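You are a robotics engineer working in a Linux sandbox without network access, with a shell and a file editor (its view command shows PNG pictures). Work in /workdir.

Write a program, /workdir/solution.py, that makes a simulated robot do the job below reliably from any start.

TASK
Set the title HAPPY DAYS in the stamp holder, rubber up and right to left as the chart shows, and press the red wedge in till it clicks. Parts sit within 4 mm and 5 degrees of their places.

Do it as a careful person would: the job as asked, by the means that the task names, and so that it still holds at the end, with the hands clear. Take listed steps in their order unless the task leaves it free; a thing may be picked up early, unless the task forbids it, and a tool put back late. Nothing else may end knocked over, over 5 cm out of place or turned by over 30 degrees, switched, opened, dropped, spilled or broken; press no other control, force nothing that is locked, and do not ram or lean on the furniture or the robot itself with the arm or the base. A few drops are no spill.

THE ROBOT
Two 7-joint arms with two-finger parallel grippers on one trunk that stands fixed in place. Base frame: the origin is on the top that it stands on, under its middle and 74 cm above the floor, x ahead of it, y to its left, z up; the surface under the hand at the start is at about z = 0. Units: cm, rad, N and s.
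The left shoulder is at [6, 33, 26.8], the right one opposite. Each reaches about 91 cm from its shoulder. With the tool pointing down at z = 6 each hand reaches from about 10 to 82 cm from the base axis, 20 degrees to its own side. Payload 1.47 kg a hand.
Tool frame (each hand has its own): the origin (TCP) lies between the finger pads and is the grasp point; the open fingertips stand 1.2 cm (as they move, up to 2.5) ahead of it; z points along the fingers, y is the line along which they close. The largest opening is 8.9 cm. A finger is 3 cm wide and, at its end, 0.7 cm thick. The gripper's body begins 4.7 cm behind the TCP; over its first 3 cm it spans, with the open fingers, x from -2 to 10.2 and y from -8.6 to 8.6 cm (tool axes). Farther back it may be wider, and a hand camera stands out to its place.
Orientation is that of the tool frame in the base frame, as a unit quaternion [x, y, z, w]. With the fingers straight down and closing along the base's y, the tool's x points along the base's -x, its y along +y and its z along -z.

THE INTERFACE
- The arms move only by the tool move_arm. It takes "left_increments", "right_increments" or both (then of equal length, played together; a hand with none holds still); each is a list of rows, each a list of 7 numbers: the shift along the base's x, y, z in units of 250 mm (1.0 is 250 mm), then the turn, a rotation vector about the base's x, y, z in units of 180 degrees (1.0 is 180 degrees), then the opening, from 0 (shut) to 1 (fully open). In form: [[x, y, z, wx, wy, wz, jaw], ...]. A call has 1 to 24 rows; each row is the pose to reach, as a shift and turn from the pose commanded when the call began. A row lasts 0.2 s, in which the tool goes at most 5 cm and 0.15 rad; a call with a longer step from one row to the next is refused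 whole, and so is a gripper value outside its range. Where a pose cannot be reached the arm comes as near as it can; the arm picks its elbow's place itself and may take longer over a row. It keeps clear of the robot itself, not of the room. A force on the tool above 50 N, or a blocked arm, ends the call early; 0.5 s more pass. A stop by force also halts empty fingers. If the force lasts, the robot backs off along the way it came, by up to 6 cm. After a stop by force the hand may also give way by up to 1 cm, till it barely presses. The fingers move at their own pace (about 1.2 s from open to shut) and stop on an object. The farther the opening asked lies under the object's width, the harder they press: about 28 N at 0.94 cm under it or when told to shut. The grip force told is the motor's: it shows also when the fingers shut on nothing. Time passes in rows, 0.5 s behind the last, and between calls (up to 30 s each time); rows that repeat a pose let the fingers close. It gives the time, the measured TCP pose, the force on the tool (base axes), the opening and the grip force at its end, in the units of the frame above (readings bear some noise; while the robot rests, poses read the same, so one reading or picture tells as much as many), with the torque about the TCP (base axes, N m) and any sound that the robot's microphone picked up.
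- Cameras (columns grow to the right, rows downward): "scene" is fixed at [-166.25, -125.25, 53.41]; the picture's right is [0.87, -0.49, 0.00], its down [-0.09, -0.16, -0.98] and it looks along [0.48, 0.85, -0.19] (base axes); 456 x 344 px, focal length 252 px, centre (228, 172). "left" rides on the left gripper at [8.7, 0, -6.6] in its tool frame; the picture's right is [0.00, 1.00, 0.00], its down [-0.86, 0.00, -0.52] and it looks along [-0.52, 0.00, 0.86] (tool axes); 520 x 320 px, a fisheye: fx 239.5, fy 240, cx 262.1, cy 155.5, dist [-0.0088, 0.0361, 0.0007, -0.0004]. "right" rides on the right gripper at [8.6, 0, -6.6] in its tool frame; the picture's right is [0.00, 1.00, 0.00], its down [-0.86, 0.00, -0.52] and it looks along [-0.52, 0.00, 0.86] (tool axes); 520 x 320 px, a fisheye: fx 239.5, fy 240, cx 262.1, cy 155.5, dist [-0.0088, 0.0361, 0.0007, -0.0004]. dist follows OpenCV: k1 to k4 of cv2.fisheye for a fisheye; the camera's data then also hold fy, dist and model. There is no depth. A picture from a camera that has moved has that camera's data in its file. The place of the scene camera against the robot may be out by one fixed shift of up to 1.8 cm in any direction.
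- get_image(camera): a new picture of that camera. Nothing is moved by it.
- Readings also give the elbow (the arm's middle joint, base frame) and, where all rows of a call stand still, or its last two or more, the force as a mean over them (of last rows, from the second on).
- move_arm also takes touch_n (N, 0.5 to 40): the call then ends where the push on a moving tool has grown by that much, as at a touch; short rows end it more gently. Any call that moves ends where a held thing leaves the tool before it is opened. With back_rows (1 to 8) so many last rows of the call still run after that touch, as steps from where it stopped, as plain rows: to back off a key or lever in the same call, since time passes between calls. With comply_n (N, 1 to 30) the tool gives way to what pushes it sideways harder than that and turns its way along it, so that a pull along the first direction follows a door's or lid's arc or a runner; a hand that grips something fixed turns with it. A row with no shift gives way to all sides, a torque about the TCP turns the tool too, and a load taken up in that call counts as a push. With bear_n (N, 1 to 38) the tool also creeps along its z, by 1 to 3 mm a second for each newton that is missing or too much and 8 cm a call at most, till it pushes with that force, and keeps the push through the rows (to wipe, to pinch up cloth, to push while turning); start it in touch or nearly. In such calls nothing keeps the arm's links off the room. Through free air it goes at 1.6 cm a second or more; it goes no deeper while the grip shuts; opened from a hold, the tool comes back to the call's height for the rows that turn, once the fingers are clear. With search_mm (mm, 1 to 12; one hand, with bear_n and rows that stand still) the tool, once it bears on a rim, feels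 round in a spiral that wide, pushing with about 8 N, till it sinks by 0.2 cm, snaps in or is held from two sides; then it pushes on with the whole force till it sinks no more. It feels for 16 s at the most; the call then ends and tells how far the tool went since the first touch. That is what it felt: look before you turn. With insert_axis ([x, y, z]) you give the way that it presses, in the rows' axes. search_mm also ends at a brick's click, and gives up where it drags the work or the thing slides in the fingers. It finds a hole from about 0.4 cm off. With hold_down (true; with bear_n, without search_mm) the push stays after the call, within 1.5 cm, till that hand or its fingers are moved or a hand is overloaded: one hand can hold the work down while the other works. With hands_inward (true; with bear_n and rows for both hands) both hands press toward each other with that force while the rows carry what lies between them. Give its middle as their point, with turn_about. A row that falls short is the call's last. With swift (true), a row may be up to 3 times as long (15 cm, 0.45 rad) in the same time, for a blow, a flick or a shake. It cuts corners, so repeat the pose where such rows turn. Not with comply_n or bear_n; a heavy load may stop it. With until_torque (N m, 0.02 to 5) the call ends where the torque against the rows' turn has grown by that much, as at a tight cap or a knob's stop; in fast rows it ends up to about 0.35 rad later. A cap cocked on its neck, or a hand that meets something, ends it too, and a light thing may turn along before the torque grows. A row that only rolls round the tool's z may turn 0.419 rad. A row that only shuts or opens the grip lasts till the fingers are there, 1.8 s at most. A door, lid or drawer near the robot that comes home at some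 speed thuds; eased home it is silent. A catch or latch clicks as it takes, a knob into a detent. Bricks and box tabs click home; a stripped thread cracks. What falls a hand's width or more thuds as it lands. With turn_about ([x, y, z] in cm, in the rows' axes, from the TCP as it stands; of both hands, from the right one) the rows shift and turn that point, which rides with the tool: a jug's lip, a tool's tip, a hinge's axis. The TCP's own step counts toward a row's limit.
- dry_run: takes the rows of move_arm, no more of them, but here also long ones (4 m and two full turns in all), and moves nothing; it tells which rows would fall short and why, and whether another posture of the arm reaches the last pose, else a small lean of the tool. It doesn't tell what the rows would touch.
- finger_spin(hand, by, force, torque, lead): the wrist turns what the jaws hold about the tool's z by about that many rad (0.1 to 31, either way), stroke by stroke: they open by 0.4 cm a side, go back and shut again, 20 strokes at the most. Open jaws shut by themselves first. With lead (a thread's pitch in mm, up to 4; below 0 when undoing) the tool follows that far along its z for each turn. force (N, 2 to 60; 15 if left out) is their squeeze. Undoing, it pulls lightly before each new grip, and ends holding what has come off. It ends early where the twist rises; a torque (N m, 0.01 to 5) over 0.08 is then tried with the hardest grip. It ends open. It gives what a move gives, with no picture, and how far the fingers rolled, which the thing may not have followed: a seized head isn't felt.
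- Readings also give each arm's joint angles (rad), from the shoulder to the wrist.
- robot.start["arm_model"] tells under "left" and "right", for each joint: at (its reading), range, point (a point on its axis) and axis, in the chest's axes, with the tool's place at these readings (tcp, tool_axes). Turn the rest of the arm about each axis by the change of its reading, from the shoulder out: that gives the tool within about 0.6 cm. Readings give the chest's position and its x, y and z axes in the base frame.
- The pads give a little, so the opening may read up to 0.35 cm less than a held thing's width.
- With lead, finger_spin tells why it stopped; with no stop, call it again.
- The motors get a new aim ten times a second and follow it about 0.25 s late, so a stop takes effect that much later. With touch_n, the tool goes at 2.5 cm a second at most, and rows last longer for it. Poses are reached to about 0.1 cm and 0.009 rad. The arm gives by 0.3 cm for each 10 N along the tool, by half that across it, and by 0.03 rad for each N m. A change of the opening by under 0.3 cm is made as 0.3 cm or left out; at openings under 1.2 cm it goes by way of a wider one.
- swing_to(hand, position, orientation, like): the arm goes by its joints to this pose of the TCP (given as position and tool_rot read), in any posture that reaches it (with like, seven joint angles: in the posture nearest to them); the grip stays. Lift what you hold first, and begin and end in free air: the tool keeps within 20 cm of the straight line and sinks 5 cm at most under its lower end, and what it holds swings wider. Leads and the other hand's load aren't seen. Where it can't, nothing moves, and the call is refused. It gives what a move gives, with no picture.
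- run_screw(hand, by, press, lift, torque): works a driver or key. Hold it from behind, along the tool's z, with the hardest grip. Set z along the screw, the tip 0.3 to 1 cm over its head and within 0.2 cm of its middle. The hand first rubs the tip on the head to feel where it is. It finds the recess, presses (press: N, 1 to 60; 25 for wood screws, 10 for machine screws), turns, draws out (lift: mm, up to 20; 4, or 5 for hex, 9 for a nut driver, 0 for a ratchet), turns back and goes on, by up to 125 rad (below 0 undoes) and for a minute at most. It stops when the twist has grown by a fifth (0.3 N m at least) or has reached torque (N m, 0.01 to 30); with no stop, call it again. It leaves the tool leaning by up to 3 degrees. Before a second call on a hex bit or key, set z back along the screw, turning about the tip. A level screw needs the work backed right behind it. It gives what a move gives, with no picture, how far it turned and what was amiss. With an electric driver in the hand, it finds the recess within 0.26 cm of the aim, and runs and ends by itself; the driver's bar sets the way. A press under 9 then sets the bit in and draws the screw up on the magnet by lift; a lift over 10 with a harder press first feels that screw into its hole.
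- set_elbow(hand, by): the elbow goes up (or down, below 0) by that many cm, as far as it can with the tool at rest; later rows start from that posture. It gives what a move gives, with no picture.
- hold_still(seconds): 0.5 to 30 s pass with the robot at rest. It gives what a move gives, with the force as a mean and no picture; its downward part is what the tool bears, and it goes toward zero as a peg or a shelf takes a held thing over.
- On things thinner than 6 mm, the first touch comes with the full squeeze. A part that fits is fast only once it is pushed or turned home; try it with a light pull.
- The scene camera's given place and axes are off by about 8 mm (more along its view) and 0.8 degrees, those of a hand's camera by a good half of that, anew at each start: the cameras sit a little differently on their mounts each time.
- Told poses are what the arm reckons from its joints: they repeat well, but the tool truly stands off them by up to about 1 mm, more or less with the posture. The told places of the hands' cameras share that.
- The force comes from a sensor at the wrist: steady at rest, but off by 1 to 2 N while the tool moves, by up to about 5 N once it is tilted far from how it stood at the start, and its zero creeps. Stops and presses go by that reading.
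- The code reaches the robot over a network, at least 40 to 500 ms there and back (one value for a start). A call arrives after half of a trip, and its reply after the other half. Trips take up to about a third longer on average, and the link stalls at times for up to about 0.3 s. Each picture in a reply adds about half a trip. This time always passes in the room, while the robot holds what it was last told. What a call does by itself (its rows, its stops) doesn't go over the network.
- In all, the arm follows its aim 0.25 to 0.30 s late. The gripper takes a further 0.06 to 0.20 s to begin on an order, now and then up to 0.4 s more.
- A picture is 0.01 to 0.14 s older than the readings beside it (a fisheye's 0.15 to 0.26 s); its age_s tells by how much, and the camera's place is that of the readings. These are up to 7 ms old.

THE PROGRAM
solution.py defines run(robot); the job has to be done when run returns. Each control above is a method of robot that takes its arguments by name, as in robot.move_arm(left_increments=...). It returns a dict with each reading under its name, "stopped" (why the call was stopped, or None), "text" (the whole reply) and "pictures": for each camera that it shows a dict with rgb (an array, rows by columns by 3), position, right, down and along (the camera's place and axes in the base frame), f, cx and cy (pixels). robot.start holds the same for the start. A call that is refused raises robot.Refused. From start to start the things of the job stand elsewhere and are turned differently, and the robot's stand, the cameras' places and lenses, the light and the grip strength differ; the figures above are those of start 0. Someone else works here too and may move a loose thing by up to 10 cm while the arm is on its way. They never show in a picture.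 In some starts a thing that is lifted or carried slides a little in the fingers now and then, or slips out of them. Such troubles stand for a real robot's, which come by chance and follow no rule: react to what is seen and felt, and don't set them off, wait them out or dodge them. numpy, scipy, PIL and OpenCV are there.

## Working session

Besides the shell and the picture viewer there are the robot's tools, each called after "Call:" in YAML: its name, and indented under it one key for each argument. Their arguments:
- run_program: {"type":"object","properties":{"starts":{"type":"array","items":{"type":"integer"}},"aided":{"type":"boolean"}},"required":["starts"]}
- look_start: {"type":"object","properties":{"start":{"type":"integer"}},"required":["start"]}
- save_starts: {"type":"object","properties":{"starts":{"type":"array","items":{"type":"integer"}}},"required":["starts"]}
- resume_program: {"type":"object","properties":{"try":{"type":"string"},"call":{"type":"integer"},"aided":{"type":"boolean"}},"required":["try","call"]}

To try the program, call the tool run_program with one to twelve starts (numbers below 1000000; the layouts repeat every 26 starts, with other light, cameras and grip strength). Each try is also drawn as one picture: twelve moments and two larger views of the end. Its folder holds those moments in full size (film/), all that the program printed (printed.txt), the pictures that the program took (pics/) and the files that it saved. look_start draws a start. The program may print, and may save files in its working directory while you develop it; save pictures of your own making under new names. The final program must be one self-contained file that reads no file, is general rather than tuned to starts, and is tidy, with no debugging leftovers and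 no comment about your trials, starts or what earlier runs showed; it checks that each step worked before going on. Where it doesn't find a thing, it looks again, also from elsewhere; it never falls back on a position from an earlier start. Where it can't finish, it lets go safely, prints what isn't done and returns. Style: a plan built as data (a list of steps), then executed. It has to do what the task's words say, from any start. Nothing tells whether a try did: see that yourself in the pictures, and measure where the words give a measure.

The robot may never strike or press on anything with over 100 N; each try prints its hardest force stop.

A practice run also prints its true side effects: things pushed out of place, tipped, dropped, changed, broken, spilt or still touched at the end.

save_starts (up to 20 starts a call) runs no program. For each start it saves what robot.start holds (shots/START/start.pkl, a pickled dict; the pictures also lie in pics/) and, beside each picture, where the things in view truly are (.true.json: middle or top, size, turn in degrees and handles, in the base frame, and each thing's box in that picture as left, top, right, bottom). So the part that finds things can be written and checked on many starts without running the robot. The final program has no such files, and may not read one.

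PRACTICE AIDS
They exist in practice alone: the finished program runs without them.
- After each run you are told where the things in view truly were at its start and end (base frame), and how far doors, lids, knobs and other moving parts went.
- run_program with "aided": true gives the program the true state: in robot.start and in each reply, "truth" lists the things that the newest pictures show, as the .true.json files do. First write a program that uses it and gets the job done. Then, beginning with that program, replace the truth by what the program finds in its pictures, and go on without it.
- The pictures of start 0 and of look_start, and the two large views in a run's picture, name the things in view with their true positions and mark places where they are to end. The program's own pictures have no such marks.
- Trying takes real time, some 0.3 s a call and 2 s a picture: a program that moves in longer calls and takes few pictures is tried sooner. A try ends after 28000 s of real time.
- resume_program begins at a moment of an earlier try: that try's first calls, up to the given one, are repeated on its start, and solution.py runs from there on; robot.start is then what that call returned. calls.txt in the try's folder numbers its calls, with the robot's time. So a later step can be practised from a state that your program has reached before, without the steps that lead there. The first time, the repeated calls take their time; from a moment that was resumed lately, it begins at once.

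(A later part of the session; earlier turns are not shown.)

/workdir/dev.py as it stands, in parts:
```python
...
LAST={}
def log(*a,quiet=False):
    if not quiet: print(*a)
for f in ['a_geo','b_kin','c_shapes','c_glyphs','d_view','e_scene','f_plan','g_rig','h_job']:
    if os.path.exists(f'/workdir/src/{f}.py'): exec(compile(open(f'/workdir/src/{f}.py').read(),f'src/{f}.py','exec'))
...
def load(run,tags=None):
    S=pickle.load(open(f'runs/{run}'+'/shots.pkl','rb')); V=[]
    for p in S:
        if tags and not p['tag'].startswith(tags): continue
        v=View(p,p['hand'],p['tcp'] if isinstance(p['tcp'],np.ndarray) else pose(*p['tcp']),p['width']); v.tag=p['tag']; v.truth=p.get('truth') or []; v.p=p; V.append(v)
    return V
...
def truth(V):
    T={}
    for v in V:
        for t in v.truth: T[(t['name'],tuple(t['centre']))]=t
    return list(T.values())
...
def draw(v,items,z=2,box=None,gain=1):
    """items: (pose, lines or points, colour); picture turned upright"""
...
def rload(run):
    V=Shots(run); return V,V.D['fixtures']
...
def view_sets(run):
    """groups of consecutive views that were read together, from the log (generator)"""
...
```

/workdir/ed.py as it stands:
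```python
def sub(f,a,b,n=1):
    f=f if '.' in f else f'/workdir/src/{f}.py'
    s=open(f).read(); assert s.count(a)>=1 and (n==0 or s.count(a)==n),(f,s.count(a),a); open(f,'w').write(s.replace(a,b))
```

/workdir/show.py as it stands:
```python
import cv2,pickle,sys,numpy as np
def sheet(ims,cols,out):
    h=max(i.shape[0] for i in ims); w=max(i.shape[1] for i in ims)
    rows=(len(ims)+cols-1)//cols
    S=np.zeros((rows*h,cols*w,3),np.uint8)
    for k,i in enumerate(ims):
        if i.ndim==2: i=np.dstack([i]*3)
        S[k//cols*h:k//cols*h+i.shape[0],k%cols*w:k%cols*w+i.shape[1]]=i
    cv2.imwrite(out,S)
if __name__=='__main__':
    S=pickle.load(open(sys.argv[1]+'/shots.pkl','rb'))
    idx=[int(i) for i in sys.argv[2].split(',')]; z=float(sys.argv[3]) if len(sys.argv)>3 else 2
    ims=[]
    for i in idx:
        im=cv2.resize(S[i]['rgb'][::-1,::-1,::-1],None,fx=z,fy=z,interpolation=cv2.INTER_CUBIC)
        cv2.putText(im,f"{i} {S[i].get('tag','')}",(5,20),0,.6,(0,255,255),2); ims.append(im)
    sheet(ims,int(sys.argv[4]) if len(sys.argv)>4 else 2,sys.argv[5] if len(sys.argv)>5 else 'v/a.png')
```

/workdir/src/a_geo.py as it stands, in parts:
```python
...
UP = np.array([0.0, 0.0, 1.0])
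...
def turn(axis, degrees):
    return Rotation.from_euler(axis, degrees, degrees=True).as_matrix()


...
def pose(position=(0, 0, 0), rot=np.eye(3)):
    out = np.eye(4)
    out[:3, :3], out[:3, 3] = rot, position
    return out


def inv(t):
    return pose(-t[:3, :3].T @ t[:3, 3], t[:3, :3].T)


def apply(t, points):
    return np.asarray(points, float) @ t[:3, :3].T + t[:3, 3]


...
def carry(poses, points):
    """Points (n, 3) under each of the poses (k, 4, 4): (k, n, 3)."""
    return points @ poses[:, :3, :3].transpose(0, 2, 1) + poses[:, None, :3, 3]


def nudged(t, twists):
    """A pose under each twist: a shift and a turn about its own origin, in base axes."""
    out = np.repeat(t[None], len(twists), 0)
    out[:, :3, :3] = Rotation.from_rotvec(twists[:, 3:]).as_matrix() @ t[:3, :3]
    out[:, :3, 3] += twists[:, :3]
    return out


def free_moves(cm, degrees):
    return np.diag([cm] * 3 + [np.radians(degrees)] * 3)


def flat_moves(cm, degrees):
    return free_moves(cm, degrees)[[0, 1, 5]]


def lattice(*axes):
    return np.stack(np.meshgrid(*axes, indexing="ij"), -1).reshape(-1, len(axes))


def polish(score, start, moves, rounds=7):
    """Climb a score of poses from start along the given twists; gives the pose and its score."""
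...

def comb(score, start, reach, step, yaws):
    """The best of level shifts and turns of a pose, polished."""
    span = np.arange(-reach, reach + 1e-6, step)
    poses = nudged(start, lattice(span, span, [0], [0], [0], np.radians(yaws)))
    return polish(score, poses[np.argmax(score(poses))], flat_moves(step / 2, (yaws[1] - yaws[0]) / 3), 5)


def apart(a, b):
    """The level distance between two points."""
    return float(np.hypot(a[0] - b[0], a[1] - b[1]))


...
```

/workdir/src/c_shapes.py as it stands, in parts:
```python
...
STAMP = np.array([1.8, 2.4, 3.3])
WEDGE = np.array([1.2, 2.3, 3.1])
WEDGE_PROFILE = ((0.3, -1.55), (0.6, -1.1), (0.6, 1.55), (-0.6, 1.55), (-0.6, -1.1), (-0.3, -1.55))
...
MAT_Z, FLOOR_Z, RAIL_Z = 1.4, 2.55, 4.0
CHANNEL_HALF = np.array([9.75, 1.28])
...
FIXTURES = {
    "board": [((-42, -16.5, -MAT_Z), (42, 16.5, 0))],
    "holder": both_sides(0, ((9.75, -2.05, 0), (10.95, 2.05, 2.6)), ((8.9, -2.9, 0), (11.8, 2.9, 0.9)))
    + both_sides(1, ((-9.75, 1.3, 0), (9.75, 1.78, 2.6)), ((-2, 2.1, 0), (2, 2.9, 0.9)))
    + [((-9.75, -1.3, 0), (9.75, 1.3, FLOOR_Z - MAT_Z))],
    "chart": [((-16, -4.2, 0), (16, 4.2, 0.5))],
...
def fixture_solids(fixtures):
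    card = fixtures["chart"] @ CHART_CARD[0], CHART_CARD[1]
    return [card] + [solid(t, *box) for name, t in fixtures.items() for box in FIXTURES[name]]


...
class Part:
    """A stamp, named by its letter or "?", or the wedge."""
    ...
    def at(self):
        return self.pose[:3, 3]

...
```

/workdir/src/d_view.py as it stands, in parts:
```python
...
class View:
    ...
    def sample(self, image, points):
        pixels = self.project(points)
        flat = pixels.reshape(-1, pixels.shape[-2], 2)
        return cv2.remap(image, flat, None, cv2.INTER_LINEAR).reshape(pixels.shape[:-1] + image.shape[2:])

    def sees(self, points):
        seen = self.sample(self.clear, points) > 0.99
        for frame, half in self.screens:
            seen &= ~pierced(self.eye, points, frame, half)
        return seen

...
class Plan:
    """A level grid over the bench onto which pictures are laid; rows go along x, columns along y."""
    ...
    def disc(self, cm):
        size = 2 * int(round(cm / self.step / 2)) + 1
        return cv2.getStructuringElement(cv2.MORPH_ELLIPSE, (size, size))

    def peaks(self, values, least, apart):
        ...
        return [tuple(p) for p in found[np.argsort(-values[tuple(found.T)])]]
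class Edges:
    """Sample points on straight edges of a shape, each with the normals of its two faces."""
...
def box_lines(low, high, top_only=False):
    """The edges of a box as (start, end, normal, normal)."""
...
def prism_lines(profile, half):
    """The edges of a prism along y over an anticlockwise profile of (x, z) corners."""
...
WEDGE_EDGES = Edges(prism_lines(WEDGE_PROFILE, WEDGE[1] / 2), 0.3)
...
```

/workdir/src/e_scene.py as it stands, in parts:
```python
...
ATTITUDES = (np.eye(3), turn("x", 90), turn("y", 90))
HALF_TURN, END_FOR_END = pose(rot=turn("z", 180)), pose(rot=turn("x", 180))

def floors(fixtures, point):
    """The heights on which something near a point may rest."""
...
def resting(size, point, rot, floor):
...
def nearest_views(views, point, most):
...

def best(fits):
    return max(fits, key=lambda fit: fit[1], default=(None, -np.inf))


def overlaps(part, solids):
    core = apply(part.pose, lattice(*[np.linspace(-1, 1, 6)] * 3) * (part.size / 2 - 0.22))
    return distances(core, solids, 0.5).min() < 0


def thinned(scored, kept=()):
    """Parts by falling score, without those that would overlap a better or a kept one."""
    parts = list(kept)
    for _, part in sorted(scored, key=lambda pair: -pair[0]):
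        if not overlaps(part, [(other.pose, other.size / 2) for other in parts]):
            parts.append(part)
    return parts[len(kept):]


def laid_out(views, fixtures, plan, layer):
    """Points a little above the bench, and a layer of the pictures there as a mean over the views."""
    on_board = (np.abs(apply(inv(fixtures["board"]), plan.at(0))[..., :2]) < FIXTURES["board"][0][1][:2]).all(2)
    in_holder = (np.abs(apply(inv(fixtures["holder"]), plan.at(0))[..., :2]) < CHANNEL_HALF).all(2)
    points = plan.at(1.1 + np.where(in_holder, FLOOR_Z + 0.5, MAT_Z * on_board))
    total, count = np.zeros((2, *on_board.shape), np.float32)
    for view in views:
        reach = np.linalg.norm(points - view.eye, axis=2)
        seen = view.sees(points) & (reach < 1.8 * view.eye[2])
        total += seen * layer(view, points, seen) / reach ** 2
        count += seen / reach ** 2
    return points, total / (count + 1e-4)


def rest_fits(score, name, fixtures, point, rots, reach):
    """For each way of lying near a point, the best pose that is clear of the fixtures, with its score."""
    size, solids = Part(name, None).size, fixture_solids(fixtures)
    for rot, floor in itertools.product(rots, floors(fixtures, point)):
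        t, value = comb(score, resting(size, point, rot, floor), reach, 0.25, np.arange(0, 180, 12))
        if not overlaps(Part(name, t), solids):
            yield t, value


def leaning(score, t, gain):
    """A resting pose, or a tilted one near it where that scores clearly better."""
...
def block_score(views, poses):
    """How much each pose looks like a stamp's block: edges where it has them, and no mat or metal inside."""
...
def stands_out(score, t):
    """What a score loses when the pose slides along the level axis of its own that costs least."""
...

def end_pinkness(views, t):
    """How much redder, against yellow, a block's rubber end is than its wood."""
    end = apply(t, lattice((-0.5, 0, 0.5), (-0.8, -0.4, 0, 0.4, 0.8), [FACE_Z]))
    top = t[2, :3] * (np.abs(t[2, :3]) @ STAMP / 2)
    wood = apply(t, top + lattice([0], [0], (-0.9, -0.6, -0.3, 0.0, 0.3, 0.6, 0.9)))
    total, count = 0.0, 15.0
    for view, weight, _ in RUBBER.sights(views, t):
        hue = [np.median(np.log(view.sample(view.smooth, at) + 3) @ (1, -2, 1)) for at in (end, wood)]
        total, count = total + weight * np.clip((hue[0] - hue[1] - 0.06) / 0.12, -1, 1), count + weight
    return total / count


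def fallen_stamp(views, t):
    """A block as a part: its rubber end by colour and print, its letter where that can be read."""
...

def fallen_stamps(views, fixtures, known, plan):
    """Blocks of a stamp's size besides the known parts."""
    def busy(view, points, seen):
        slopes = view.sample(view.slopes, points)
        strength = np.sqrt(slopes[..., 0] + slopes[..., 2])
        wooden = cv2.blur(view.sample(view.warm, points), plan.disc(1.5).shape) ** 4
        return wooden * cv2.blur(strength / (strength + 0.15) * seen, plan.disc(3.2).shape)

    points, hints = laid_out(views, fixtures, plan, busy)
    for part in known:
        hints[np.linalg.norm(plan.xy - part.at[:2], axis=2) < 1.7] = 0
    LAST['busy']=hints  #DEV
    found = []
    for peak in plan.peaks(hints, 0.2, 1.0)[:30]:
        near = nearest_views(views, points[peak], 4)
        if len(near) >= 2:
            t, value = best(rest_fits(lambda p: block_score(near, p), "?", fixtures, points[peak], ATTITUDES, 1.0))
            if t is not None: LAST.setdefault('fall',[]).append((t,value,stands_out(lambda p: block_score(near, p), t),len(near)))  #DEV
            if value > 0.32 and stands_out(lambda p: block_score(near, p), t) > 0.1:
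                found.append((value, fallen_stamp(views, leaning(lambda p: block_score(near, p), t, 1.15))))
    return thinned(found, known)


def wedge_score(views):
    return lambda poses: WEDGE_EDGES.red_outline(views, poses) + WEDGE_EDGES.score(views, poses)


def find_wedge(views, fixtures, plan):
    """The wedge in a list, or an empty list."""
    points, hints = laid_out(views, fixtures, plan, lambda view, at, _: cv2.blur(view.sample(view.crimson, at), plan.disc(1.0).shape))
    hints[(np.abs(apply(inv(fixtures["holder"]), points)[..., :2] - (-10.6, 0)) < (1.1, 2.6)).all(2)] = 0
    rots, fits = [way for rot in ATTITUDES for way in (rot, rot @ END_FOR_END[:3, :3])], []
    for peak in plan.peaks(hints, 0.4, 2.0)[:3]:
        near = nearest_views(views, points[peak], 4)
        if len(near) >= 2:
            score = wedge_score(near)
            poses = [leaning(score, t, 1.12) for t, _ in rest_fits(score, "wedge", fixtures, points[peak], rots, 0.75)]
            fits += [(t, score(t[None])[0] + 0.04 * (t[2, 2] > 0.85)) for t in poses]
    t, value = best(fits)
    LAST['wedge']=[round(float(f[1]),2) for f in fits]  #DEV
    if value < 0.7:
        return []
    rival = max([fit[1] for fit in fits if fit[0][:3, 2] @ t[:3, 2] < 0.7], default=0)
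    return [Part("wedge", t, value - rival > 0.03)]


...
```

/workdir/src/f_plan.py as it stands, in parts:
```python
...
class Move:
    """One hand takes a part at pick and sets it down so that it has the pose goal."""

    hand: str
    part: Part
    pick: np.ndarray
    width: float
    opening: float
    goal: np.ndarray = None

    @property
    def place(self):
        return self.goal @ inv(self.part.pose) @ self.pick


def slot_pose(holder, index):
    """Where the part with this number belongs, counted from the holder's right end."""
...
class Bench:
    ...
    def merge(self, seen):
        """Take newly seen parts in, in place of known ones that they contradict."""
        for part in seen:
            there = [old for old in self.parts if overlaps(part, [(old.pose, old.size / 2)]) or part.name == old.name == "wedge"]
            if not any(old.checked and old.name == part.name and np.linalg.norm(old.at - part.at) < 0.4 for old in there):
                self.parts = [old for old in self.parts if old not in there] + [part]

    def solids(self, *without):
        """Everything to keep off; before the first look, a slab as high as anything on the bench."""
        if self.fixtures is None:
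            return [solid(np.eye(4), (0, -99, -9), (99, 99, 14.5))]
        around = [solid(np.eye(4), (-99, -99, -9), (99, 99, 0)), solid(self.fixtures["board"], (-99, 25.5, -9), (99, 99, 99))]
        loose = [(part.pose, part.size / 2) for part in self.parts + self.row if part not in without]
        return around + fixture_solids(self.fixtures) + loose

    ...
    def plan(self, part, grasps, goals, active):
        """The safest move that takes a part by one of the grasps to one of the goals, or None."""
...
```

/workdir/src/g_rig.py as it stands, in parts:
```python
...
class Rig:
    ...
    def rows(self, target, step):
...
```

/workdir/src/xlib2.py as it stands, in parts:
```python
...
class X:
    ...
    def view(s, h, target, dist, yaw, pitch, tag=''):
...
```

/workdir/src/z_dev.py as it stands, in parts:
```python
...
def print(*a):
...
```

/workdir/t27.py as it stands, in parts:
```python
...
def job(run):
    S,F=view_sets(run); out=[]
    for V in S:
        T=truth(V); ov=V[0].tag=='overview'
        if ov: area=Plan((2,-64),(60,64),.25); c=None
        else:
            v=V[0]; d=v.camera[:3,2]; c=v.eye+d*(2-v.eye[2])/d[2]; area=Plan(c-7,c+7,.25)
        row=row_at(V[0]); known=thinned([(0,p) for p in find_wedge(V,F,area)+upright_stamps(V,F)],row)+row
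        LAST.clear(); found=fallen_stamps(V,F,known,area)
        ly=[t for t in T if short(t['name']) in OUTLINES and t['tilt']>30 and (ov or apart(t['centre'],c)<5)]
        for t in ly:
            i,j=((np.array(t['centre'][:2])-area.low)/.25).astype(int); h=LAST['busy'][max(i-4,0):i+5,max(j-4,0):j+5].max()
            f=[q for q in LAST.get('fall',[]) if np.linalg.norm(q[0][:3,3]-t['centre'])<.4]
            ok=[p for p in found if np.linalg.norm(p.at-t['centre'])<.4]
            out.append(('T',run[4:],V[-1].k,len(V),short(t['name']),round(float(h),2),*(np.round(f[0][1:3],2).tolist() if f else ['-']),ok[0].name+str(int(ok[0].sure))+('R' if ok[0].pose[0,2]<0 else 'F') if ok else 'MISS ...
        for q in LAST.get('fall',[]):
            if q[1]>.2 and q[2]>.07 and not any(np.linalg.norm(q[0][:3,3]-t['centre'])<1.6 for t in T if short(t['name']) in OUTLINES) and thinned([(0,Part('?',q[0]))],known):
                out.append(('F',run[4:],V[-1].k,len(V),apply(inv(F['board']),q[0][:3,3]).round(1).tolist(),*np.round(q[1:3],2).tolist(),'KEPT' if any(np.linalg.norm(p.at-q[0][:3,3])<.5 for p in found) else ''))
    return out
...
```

```bash
cd /workdir && python3 - <<'EOF'
from ed import sub
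sub('a_geo','''def comb(score, start, reach, step, yaws):
    """The best of level shifts and turns of a pose, polished."""
    span = np.arange(-reach, reach + 1e-6, step)
    poses = nudged(start, lattice(span, span, [0], [0], [0], np.radians(yaws)))
    return polish(score, poses[np.argmax(score(poses))], flat_moves(step / 2, (yaws[1] - yaws[0]) / 3), 5)
''','''def best(fits):
    return max(fits, key=lambda fit: fit[1], default=(None, -np.inf))


def comb(score, start, reach, step, yaws, tries=1):
    """The best of level shifts and turns of a pose, after polishing the most promising ones."""
    span = np.arange(-reach, reach + 1e-6, step)
    poses = nudged(start, lattice(span, span, [0], [0], [0], np.radians(yaws)))
    moves = flat_moves(step / 2, (yaws[1] - yaws[0]) / 3)
    return best(polish(score, t, moves, 5) for t in poses[np.argsort(-score(poses))[:tries]])
''')
sub('e_scene','''def best(fits):
    return max(fits, key=lambda fit: fit[1], default=(None, -np.inf))


''','')
sub('e_scene','reach, 0.25, np.arange(0, 180, 12))','reach, 0.25, np.arange(0, 180, 12), 5)')
sub('e_scene','''def end_pinkness''','''def blotchiness(views, t):
    """How much the brightness varies over the plainer half of a block's upper face."""
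    top = np.abs(t[2, :3]).argmax()
    face = lattice(*[[np.sign(t[2, k]) / 2] if k == top else np.linspace(-0.34, 0.34, 7) for k in range(3)]) * STAMP
    halves = [face] if top == 2 else [face[sign * face[:, 2] > 0.2] for sign in (1, -1)]
    return min(np.median([np.log(view.sample(view.red, apply(t, half)) + 8).std() for view in views]) for half in halves)


def end_pinkness''')
sub('e_scene','''    for peak in plan.peaks(hints, 0.2, 1.0)[:30]:
        near = nearest_views(views, points[peak], 4)
        if len(near) >= 2:
            t, value = best(rest_fits(lambda p: block_score(near, p), "?", fixtures, points[peak], ATTITUDES, 1.0))
            if t is not None: LAST.setdefault('fall',[]).append((t,value,stands_out(lambda p: block_score(near, p), t),len(near)))  #DEV
            if value > 0.32 and stands_out(lambda p: block_score(near, p), t) > 0.1:
                found.append((value, fallen_stamp(views, leaning(lambda p: block_score(near, p), t, 1.15))))
''','''    for peak in plan.peaks(hints, 0.2, 1.0)[:30]:
        near = nearest_views(views, points[peak], 4)
        if len(near) >= 2:
            score = partial(block_score, near)
            t, value = best(rest_fits(score, "?", fixtures, points[peak], ATTITUDES, 1.5))
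            if t is not None: LAST.setdefault('fall',[]).append((t,value,stands_out(score, t),blotchiness(near,t),apart(t[:3,3],points[peak])))  #DEV
            if value > 0.3 and stands_out(score, t) > 0.1 and blotchiness(near, t) < 0.1:
                found.append((value, fallen_stamp(views, leaning(score, t, 1.15))))
''')
s=open('t27.py').read().replace('[1:3]','[1:5]').replace(",round(float(h),2),",",")
open('t27.py','w').write(s)
EOF
export OMP_NUM_THREADS=1; time python3 t27.py 015
```

```text
s21 11 12 P 0.52 0.2 0.01 0.96 ?1R | s21 11 12 A - MISS | s21 23 12 P 0.5 0.19 0.0 1.26 ?0R | s21 23 12 A - MISS | s21 37 3 P 0.54 0.22 0.01 0.55 P1R | s21 37 3 A - MISS | s21 41 3 P 0.53 0.21 0.01 0.66 ?1R | s21 41 3 A - MISS | s21 45 3 P 0.52 0.22 0.01 0.49 P1R | s21 45 3 A 0.44 0.2 0.03 2.13 ?1R | s21 50 3 P 0.57 0.24 0.01 0.52 P1R | s21 69 3 A - MISS | s21 81 12 A 0.42 0.19 0.02 0.8 ?1R | s21 84 3 A 0.4 0.18 0.03 2.1 ?1R | s21 88 3 A 0.56 0.27 0.03 0.6 A1R | s22 11 12 S 0.51 0.22 0.01 0.73 ?1R | s22 43 3 S 0.54 0.25 0.0 0.69 ?0R | s22 47 3 S 0.63 0.29 0.01 0.82 S1R | s4 11 12 Y 0.42 0.16 0.03 2.13 ?1R | s4 63 2 Y - MISS | s4 75 12 Y 0.43 0.19 0.03 0.69 ?0R | s4 77 2 Y 0.4 0.2 0.04 2.14 ?1R | s4 89 12 Y 0.4 0.14 0.03 2.12 ?0R | s4 94 2 Y - MISS | s4 106 12 Y 0.44 0.19 0.03 0.7 ?1R | s4 108 2 Y - MISS | s4 120 12 Y 0.41 0.15 0.03 2.13 ?1R | s4 122 2 Y 0.36 0.15 0.04 2.12 ?1R | s4 134 12 Y 0.43 0.19 0.03 0.72 ?1R | s4 136 2 Y 0.37 0.19 0.04 2.12 ?1R | s4 148 12 Y 0.41 0.15 0.03 2.16 ?1R | s4 150 2 Y 0.35 0.16 0.04 1.91 ?1R | s7 11 12 P 0.43 0.18 0.03 0.81 ?0R | s7 11 12 S 0.42 0.16 0.01 1.56 ?1R | s7 45 3 P 0.38 0.2 0.03 0.99 P1R | s7 50 3 P 0.55 0.28 0.03 0.46 P1R | s7 74 2 S 0.46 0.23 0.01 1.51 ?1R | s7 86 12 S 0.44 0.21 0.02 1.83 ?1R | s7 105 12 S 0.41 0.15 0.01 1.59 ?1R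 | s7 110 2 S 0.47 0.23 0.01 1.38 ?1R | s7 114 3 S 0.64 0.31 0.01 0.26 S1R
21 false 4 kept
s7 86 12 [-8.2, -6.4, 2.1] 0.6 0.19 0.09 0.3 KEPT | s7 86 12 [-8.2, -6.4, 2.1] 0.6 0.19 0.09 1.23 KEPT | s21 23 12 [8.0, -6.4, 2.1] 0.54 0.15 0.05 2.2 KEPT | s7 105 12 [-8.2, -6.5, 2.1] 0.49 0.12 0.09 0.24 KEPT | s21 23 12 [8.8, -6.4, 2.8] 0.45 0.14 0.12 2.1  | s4 75 12 [-5.6, -6.4, 2.8] 0.51 0.08 0.08 0.92  | s4 75 12 [-5.6, -6.4, 2.8] 0.51 0.08 0.08 0.4  | s4 106 12 [-5.7, -6.4, 2.8] 0.51 0.08 0.09 0.95  | s4 106 12 [-5.7, -6.4, 2.8] 0.51 0.08 0.09 0.42  | s7 86 12 [-8.6, -6.4, 2.8] 0.44 0.09 0.12 2.37  | s7 86 12 [-8.6, -6.4, 2.8] 0.44 0.09 0.12 2.46  | s7 86 12 [-8.6, -6.4, 2.8] 0.44 0.09 0.12 1.89  | s0 11 12 [8.1, -6.6, 2.0] 0.42 0.07 0.07 1.28  | s0 11 12 [8.1, -6.6, 2.0] 0.42 0.07 0.07 1.73 
real	4m15.908s
user	7m22.507s
sys	0m15.252s
```

```bash
cd /workdir && python3 - <<'EOF'
from ed import sub
s=open('src/e_scene.py').read()
a=s.index('def laid_out'); b=s.index('def rest_fits')
s=s[:a]+'''def laid_out(views, fixtures, plan, height, layer):
    """Points at a height over what they would rest on, and a layer of the pictures there as a mean over the views."""
    on_board = (np.abs(apply(inv(fixtures["board"]), plan.at(0))[..., :2]) < FIXTURES["board"][0][1][:2]).all(2)
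    in_holder = (np.abs(apply(inv(fixtures["holder"]), plan.at(0))[..., :2]) < CHANNEL_HALF + 0.4).all(2)
    points = plan.at(height + np.where(in_holder, FLOOR_Z, MAT_Z * on_board))
    total, count = 0.0, 1e-4
    for view in views:
        reach = np.linalg.norm(points - view.eye, axis=2).astype(np.float32)
        weight = (view.sees(points) & (reach < 1.8 * view.eye[2])) / reach ** 2
        total, count = total + weight * layer(view, points), count + weight
    return points, total / count


'''+s[b:]
a=s.index('def fallen_stamps'); b=s.index('def wedge_score')
s=s[:a]+'''def line_strengths(view, points):
    """How strongly a view shows a line through each point of a plan, for each of LINE_YAWS."""
    image = np.log(view.sample(view.smooth, points) + 8)
    gx, gy = (cv2.Scharr(image, -1, *order) / 32 for order in ((0, 1), (1, 0)))
    even, odd = (gy * gy - gx * gx).sum(2), -2 * (gx * gy).sum(2)
    twice = np.radians(2 * LINE_YAWS, dtype=np.float32)[:, None, None]
    strength = np.sqrt(np.maximum(even * np.cos(twice) + odd * np.sin(twice) - 0.7 * np.hypot(even, odd), 0))
    return strength / (strength + 0.06)


def block_guesses(views, fixtures, plan):
    """Poses at which the outline of a block's upper face shows, with wood inside: (strength, pose)."""
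    span = np.arange(-2.4, 2.41, plan.step)
    for rot in ATTITUDES:
        size = np.abs(rot) @ STAMP
        points, lines = laid_out(views, fixtures, plan, size[2], line_strengths)
        wooden = laid_out(views, fixtures, plan, size[2], lambda view, at: view.sample(view.warm, at))[1]
        outlines = np.ones_like(lines)
        for (k, yaw), axis in itertools.product(enumerate(LINE_YAWS), (0, 1)):
            off = np.abs(lattice(span, span) @ turn("z", yaw)[:2, :2]) - size[:2] / 2
            sides = ((off[:, axis] < -0.1) * np.maximum(plan.step - np.abs(off[:, 1 - axis]), 0)).reshape(len(span), -1)
            outlines[k] *= cv2.filter2D(lines[(k + axis * len(lines) // 2) % len(lines)], -1, sides / sides.sum())
        strength = np.sqrt(outlines.max(0).clip(0)) * cv2.blur(wooden, plan.disc(1.5).shape) ** 2
        for peak in plan.peaks(strength, 0.2, 0.7):
            yaw = LINE_YAWS[outlines[:, peak[0], peak[1]].argmax()]
            yield strength[peak], pose(points[peak] - size[2] / 2 * UP, turn("z", yaw) @ rot)


def fallen_stamps(views, fixtures, known, plan):
    """Blocks of a stamp's size besides the known parts."""
    solids, found = fixture_solids(fixtures) + [part.solid for part in known], []
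    guesses = [(g, t) for g, t in sorted(block_guesses(views, fixtures, plan), key=lambda guess: -guess[0])
               if not overlaps(Part("?", t), solids, 0.4)]
    for n, (g, t) in enumerate(guesses[:60]):
        near = nearest_views(views, t[:3, 3], 4)
        if len(near) >= 2:
            score = partial(block_score, near)
            t, value = comb(score, t, 0.3, 0.15, (-6.0, 0.0, 6.0))
            LAST.setdefault('fall',[]).append((t,value,stands_out(score, t),blotchiness(near,t),g,n))  #DEV
            if value > 0.3 and stands_out(score, t) > 0.08 + 2 * max(0.01, blotchiness(near, t) - 0.02):
                found.append((value, fallen_stamp(views, leaning(score, t, 1.15))))
    return thinned([(value, part) for value, part in found if not overlaps(part, solids)])


'''+s[b:]
open('src/e_scene.py','w').write(s)
sub('e_scene','''laid_out(views, fixtures, plan, lambda view, at, _: cv2.blur''','''laid_out(views, fixtures, plan, 1.2, lambda view, at: cv2.blur''')
sub('e_scene','''def overlaps(part, solids):
    core = apply(part.pose, lattice(*[np.linspace(-1, 1, 6)] * 3) * (part.size / 2 - 0.22))''','''def overlaps(part, solids, by=0.22):
    core = apply(part.pose, lattice(*[np.linspace(-1, 1, 6)] * 3) * (part.size / 2 - by))''')
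sub('e_scene','[(other.pose, other.size / 2) for other in parts]','[other.solid for other in parts]')
sub('e_scene','HALF_TURN, END_FOR_END =','LINE_YAWS = np.arange(0, 180, 10)\nHALF_TURN, END_FOR_END =')
sub('f_plan','[(old.pose, old.size / 2)]','[old.solid]')
sub('f_plan','[(part.pose, part.size / 2) for part','[part.solid for part')
sub('c_shapes','''    @property
    def corners(self):''','''    @property
    def solid(self):
        return self.pose, self.size / 2

    @property
    def corners(self):''')
s=open('t27.py').read().replace('[1:5]','[1:6]')
s=s.replace("""            i,j=((np.array(t['centre'][:2])-area.low)/.25).astype(int); h=LAST['busy'][max(i-4,0):i+5,max(j-4,0):j+5].max()\n""","").replace(',.25)',',.2)')
open('t27.py','w').write(s)
EOF
export OMP_NUM_THREADS=1; time python3 t27.py 015
```

```text
s21 11 12 P 0.52 0.2 0.01 0.46 0.0 ?1R | s21 11 12 A 0.48 0.19 0.02 0.38 3.0 ?1R | s21 23 12 P 0.5 0.19 0.01 0.47 1.0 ?0R | s21 23 12 A 0.46 0.17 0.02 0.37 7.0 ?1R | s21 37 3 P 0.54 0.22 0.01 0.56 0.0 P1R | s21 37 3 A 0.44 0.2 0.03 0.49 1.0 ?1R | s21 41 3 P 0.52 0.21 0.01 0.55 0.0 P1R | s21 41 3 A 0.46 0.21 0.03 0.49 1.0 ?1R | s21 45 3 P 0.52 0.22 0.01 0.57 0.0 P1R | s21 45 3 A 0.45 0.2 0.03 0.47 1.0 ?1R | s21 50 3 P 0.57 0.24 0.01 0.62 0.0 P1R | s21 69 3 A 0.44 0.2 0.04 0.44 0.0 A1R | s21 81 12 A 0.42 0.16 0.02 0.33 4.0 ?1R | s21 84 3 A 0.45 0.21 0.03 0.47 0.0 ?1R | s21 88 3 A 0.56 0.27 0.03 0.64 0.0 A1R | s22 11 12 S 0.5 0.21 0.01 0.43 0.0 ?1R | s22 43 3 S 0.54 0.25 0.0 0.51 0.0 ?0R | s22 47 3 S 0.63 0.29 0.01 0.67 0.0 S1R | s4 11 12 Y 0.42 0.16 0.03 0.44 0.0 ?0R | s4 63 2 Y 0.38 0.17 0.04 0.44 0.0 ?1R | s4 75 12 Y 0.43 0.19 0.03 0.4 2.0 ?0R | s4 77 2 Y 0.42 0.22 0.04 0.43 0.0 ?1R | s4 89 12 Y 0.41 0.14 0.03 0.43 1.0 ?0R | s4 94 2 Y 0.34 0.13 0.04 0.39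 0.0 ?1R | s4 106 12 Y 0.44 0.19 0.03 0.41 3.0 ?0R | s4 108 2 Y 0.43 0.23 0.04 0.43 0.0 ?1R | s4 120 12 Y 0.41 0.16 0.03 0.43 1.0 ?1R | s4 122 2 Y 0.37 0.16 0.04 0.45 0.0 ?1R | s4 134 12 Y 0.43 0.19 0.03 0.38 8.0 ?0R | s4 136 2 Y 0.41 0.22 0.04 0.4 0.0 ?1R | s4 148 12 Y 0.41 0.16 0.03 0.44 1.0 ?1R | s4 150 2 Y 0.36 0.17 0.04 0.4 0.0 ?1R | s7 11 12 P 0.43 0.18 0.03 0.37 2.0 ?0R | s7 11 12 S 0.42 0.16 0.01 0.47 0.0 ?1R | s7 45 3 P 0.38 0.2 0.03 0.38 0.0 P1R | s7 50 3 P 0.55 0.28 0.03 0.72 0.0 P1R | s7 74 2 S 0.46 0.23 0.01 0.47 0.0 ?1R | s7 86 12 S 0.44 0.21 0.02 0.44 3.0 ?1R | s7 105 12 S 0.41 0.15 0.01 0.47 1.0 ?1R | s7 110 2 S 0.47 0.23 0.01 0.46 0.0 ?1R | s7 114 3 S 0.64 0.31 0.01 0.62 0.0 S1R
65 false 1 kept
s7 86 12 [-8.2, -6.4, 2.1] 0.59 0.19 0.09 0.59 0.0  | s21 23 12 [8.0, -6.4, 2.1] 0.54 0.15 0.05 0.47 0.0 KEPT | s7 86 12 [-7.5, -6.4, 2.8] 0.54 0.15 0.16 0.51 1.0  | s4 134 12 [-8.1, -6.5, 2.1] 0.54 0.1 0.09 0.51 0.0  | s21 23 12 [8.7, -6.4, 2.8] 0.47 0.16 0.12 0.41 4.0  | s4 75 12 [-8.1, -6.5, 2.1] 0.53 0.09 0.08 0.5 0.0  | s4 106 12 [-8.1, -6.5, 2.1] 0.53 0.09 0.09 0.51 0.0  | s7 105 12 [-8.2, -6.5, 2.1] 0.49 0.12 0.09 0.48 0.0  | s21 11 12 [-8.2, -6.5, 2.1] 0.47 0.13 0.07 0.43 1.0  | s7 11 12 [-8.2, -6.5, 2.1] 0.46 0.13 0.08 0.43 1.0  | s0 11 12 [-8.1, -6.5, 2.0] 0.48 0.11 0.08 0.42 0.0  | s4 75 12 [-5.6, -6.4, 2.8] 0.51 0.08 0.08 0.48 1.0  | s4 106 12 [-5.7, -6.4, 2.8] 0.51 0.08 0.09 0.5 1.0  | s4 134 12 [-5.6, -6.4, 2.8] 0.51 0.07 0.09 0.48 1.0 
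real	2m21.650s
user	4m5.050s
sys	0m3.964s
```

```bash
cd /workdir && cat > t28.py <<'EOF'
from dev import *
V,F=rload('015_start17'); rows=[]
L=prism_lines(WEDGE_PROFILE,WEDGE[1]/2)
for a in (99,104):
    S=V[a:a+3]; c=np.array([39.45,29.9,3]); p=find_wedge(S,F,Plan(c-4,c+4,.2))[0]
    rows.append(np.hstack([draw(v,[(p.pose,WEDGE_EDGES.points,(0,255,255))],7,(p.at,400,400),1.5) for v in S]))
V,F=rload('015_start22'); t=slot_pose(F['holder'],10)
rows.append(np.hstack([draw(V[k],[(t,WEDGE_EDGES.points,(0,255,255))],7,(t[:3,3],400,400),1.5) for k in (-5,-3,-1)]))
cv2.imwrite('o.png',np.vstack(rows))
EOF
python3 t28.py; grep "confirm wedge" runs/015_start{0,21,22}/log.txt | cut -d: -f2 | tr -d '\n'
```

```text
   . [533s #73] confirm wedge 1.13   . [551s #75] confirm wedge 1.01   . [572s #76] confirm wedge 0.67   . [574s #77] confirm wedge 0.69   . [576s #78] confirm wedge 0.73   . [776s #108] confirm wedge 1.57   . [797s #110] confirm wedge 1.03   . [817s #111] confirm wedge 0.69   . [818s #112] confirm wedge 0.55   . [820s #113] confirm wedge 0.71   . [515s #58] confirm wedge 1.43   . [546s #63] confirm wedge 1.51   . [565s #65] confirm wedge 0.99   . [587s #66] confirm wedge 0.62   . [589s #67] confirm wedge 0.6   . [591s #68] confirm wedge 0.66   . [593s #69] confirm wedge 0.78
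```

View /workdir/o.png

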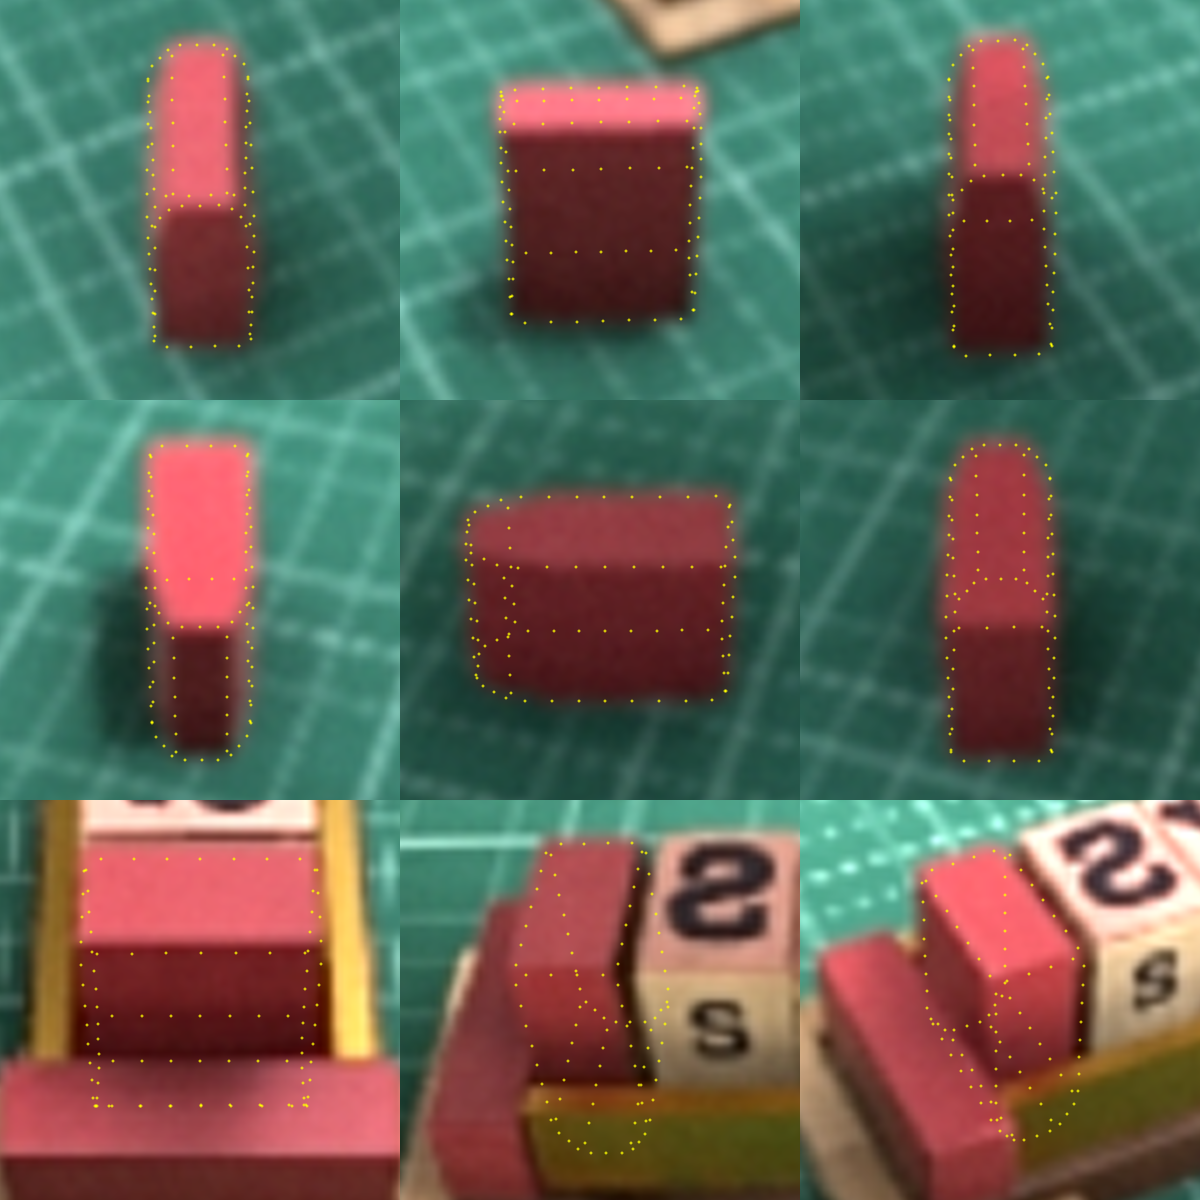

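```bash
cd /workdir && cat > t29.py <<'EOF'
from dev import *
import dev
V,F=rload('015_start17'); sets=[]
for a,c in ((99,(39.45,29.9)),(104,(39.45,29.9)),(109,(39.5,29.9)),(48,(33.7,19.8)),(63,(33.7,19.8)),(79,(33.7,19.8))):
    S=V[a:a+3]; c=np.array([*c,3]); sets.append((S,find_wedge(S,F,Plan(c-4,c+4,.2))[0].pose))
def val(x):
    tip,z,w,h,y=x
    dev.WEDGE_EDGES=Edges(prism_lines(((tip,-h),(w,z),(w,h),(-w,h),(-w,z),(-tip,-h)),y),.3)
    return np.mean([polish(wedge_score(S),t,free_moves(.04,1)[[0,1,2,5]],4)[1] for S,t in sets])
x=np.array([.36,-.5,.6,1.55,1.15]); b=val(x); print(val([.3,-1.1,.6,1.55,1.15]),b)
for it in range(2):
  for k,d in enumerate((.02,.1,.02,.02,.02)):
    for s in (1,-1):
        while True:
            y=x.copy(); y[k]+=s*d; v=val(y)
            if v>b: x,b=y,v
            else: break
print(x,b)
EOF
python3 t29.py; python3 -c "
import json,glob
for t in json.load(open(glob.glob('/workdir/shots/0/pics/*left.true.json')[0])):
    if 'red wedge' in str(t): print(t)" 2>&1 | cut -c1-400
```

```text
1.3197950383049837 1.3443644973952977
[ 0.3  -0.4   0.54  1.51  1.13] 1.4445105406870493
```

```bash
cd /workdir && grep -A8 "#102\] hover" runs/015_start17/log.txt | grep set_jaws | cut -c1-100; python3 - <<'EOF'
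from ed import sub
sub('c_shapes','((0.3, -1.55), (0.6, -1.1), (0.6, 1.55), (-0.6, 1.55), (-0.6, -1.1), (-0.3, -1.55))','((0.3, -1.52), (0.55, -0.4), (0.55, 1.52), (-0.55, 1.52), (-0.55, -0.4), (-0.3, -1.52))')
sub('d_view','''WEDGE_EDGES = Edges(prism_lines(WEDGE_PROFILE, WEDGE[1] / 2), 0.3)''','''WEDGE_EDGES = Edges(prism_lines(WEDGE_PROFILE, 1.13), 0.3)
WEDGE_TOP = Edges(box_lines((-0.55, -1.13, 0), (0.55, 1.13, 1.6), top_only=True), 0.2)''')
sub('e_scene','''            poses = [leaning(score, t, 1.12) for t, _ in rest_fits(score, "wedge", fixtures, points[peak], rots, 0.75)]
            fits += [(t, score(t[None])[0] + 0.04 * (t[2, 2] > 0.85)) for t in poses]
''','''            fits += [leaning(score, t) for t, _ in rest_fits(score, fixtures, points[peak], rots)]
''')
sub('e_scene','''def rest_fits(score, name, fixtures, point, rots, reach):
    """For each way of lying near a point, the best pose that is clear of the fixtures, with its score."""
    size, solids = Part(name, None).size, fixture_solids(fixtures)
    for rot, floor in itertools.product(rots, floors(fixtures, point)):
        t, value = comb(score, resting(size, point, rot, floor), reach, 0.25, np.arange(0, 180, 12), 5)
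        if not overlaps(Part(name, t), solids):
            yield t, value


def leaning(score, t, gain):
    """A resting pose, or a tilted one near it where that scores clearly better."""
    free, value = polish(score, t, free_moves(0.08, 4), 10)
    tilted = (t[2, :3] @ free[2, :3]) < np.cos(np.radians(6))
    return free if tilted and value > gain * score(t[None])[0] else t
''','''def leaning(score, t):
    """A resting pose, or a tilted one near it where that scores clearly better; with its score."""
    free, value = polish(score, t, free_moves(0.08, 4), 10)
    tilted = (t[2, :3] @ free[2, :3]) < np.cos(np.radians(6))
    return best([(t, score(t[None])[0]), (free, tilted * value / 1.15)])
''')
sub('e_scene','leaning(score, t, 1.15))','leaning(score, t)[0])')
sub('e_scene','''            fits += [leaning(score, t) for t, _ in rest_fits(score, fixtures, points[peak], rots)]
    t, value = best(fits)
''','''            for rot, floor in itertools.product(rots, floors(fixtures, points[peak])):
                start = resting(WEDGE, points[peak], rot, floor)
                fits.append(leaning(score, comb(score, start, 1.0, 0.25, np.arange(0, 180, 12), 3)[0]))
    fits = [fit for fit in fits if not overlaps(Part("wedge", fit[0]), fixture_solids(fixtures))]
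    t, value = best(fits)
''')
sub('e_scene','''    elif part.name == "wedge":
        score, least = wedge_score([view]), 0.7
''','''    elif part.name == "wedge":
        score, least = (partial(wedge_top_score, view), 0.3) if part.upright else (wedge_score([view]), 0.7)
''')
sub('e_scene','''def find_wedge''','''def wedge_top_score(view, poses):
    top = carry(poses, lattice((-0.3, 0.3), (-0.8, 0, 0.8), [WEDGE[2] / 2]))
    return WEDGE_TOP.score([view], poses) * view.sample(view.crimson, top).mean(1)


def find_wedge''')
sub('e_scene','guesses[:60]','guesses[:30]')
sub('h_job','(60, 64), 0.25)','(60, 64), 0.2)'); sub('h_job','centre + reach, 0.25)','centre + reach, 0.2)')
EOF
cat > t30.py <<'EOF'
from dev import *
for run in [d[5:] for a in sys.argv[1:] for d in sorted(glob.glob(f'runs/{a}*'))]:
    S,F=view_sets(run); out=[]
    for V in S:
        T=[t for t in truth(V) if t['name']=='red wedge']
        if not T: continue
        c=np.array(T[0]['centre']); v=V[0]; d=v.camera[:3,2]
        if V[0].tag!='overview' and apart(v.eye+d*(2-v.eye[2])/d[2],c)>12: continue
        w=find_wedge(V,F,Plan(c-6,c+6,.2))
        if not w: out.append(f'{len(V)}:MISS'); continue
        w=w[0]; s=sorted(LAST['wedge'])[::-1]
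        out.append(f"{len(V)}:{np.linalg.norm(w.at-c):.2f},{np.degrees(np.arccos(w.pose[2,2].clip(-1,1)))-T[0]['tilt']:.0f},{'S' if w.sure else 'u'},{s[0]:.2f}/{s[1]:.2f}")
    V,F=rload(run); o2=[]
    for k in range(len(V)):
        p=V.S[k]; T=[t for t in p['truth'] or [] if t['name']=='red wedge' and t['tilt']<9]
        if T and apart(p['tcp'][:3,3],T[0]['centre'])<6 and p['load'] is None and p['tag']!='overview':
            v=V[k]; t=pose(T[0]['centre'],turn('z',T[0]['yaw']))
            t2,val=comb(partial(wedge_top_score,v),t,.45,.15,(-6.,0.,6.)); o2.append(f'{val:.2f}({apart(t2[:3,3],t[:3,3]):.2f})')
        if len(p['row'])==9 and p['tag']=='put_in_row': o2.append('empty %.2f'%comb(partial(wedge_top_score,V[k]),slot_pose(F['holder'],10),.45,.15,(-6.,0.,6.))[1])
    print(run,' '.join(out)); print('    ',' '.join(o2))
EOF
python3 t30.py 015
```

```text
   . [803s #102] set_jaws l [38.2, 30.49, 5.36] F [-0.1, -0.7, -0.1] w 1.2 q [0.7, -0.2, -0.4, 2.9, Traceback (most recent call last):
  File "/workdir/t30.py", line 12, in <module>
    out.append(f"{len(V)}:{np.linalg.norm(w.at-c):.2f},{np.degrees(np.arccos(w.pose[2,2].clip(-1,1)))-T[0]['tilt']:.0f},{'S' if w.sure else 'u'},{s[0]:.2f}/{s[1]:.2f}")
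                                                                                                                                                             ~^^^
IndexError: list index out of range
```

```bash
cd /workdir && sed -i "s/s=sorted(LAST\['wedge'\])\[::-1\]/s=sorted(LAST['wedge'])[::-1]+[0]/" t30.py && python3 t30.py 015
```

```text
015_start0 12:0.06,0,S,1.14/1.10 2:0.13,0,S,1.00/0.77 3:0.10,0,S,1.25/0.88 2:0.18,0,S,1.07/0.00 3:0.13,0,S,1.25/0.96
     0.61(0.13) 0.58(0.17) empty 0.00 0.56(0.13) 0.67(0.12) 0.52(0.16) 0.49(0.11) 0.64(0.06) 0.56(0.08)
015_start17 12:0.08,0,S,1.46/1.41 2:0.13,0,S,1.31/1.14 3:0.05,0,S,1.39/1.17 12:0.06,-0,S,1.46/1.42 3:0.04,0,S,1.35/1.16 12:0.09,0,S,1.45/1.41 3:0.04,0,S,1.38/1.14 12:0.06,-0,S,1.45/1.41 3:0.04,0,S,1.33/1.19 3:0.08,0,S,1.34/1.14 3:0.06,-0,S,1.41/1.18 3:0.06,0,S,1.38/0.90
     empty 0.02 0.52(0.16) 0.59(0.04) 0.54(0.09)
015_start21 12:0.09,0,S,1.44/1.18 12:0.10,0,S,1.29/0.97 12:0.10,0,S,1.39/1.10 3:0.09,0,S,1.54/1.06
     empty 0.54 0.56(0.11) 0.66(0.14) 0.59(0.31) 0.54(0.24) 0.62(0.25) 0.56(0.19)
015_start22 12:0.08,0,S,1.36/1.13 3:0.07,0,S,1.44/0.97 3:0.10,0,S,1.51/0.98
     empty 0.00 0.53(0.04) 0.56(0.06) 0.60(0.10) 0.54(0.11) 0.55(0.07) 0.64(0.05) 0.58(0.13) 0.57(0.11) 0.54(0.11) 0.51(0.06) 0.55(0.07)
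015_start4 12:0.13,0,S,1.28/1.15 3:0.09,0,S,1.17/0.77 12:0.11,0,S,1.26/1.06 12:0.15,0,S,1.28/1.16 12:0.14,0,S,1.16/0.97 12:0.18,0,S,1.27/1.16 12:0.10,0,S,1.27/1.05 12:0.15,0,S,1.23/1.12
     0.54(0.06) 0.59(0.08)
015_start7 12:0.09,0,S,1.43/1.22 12:0.05,0,S,1.33/1.04 12:0.08,0,S,1.43/1.19
     empty 0.01
```

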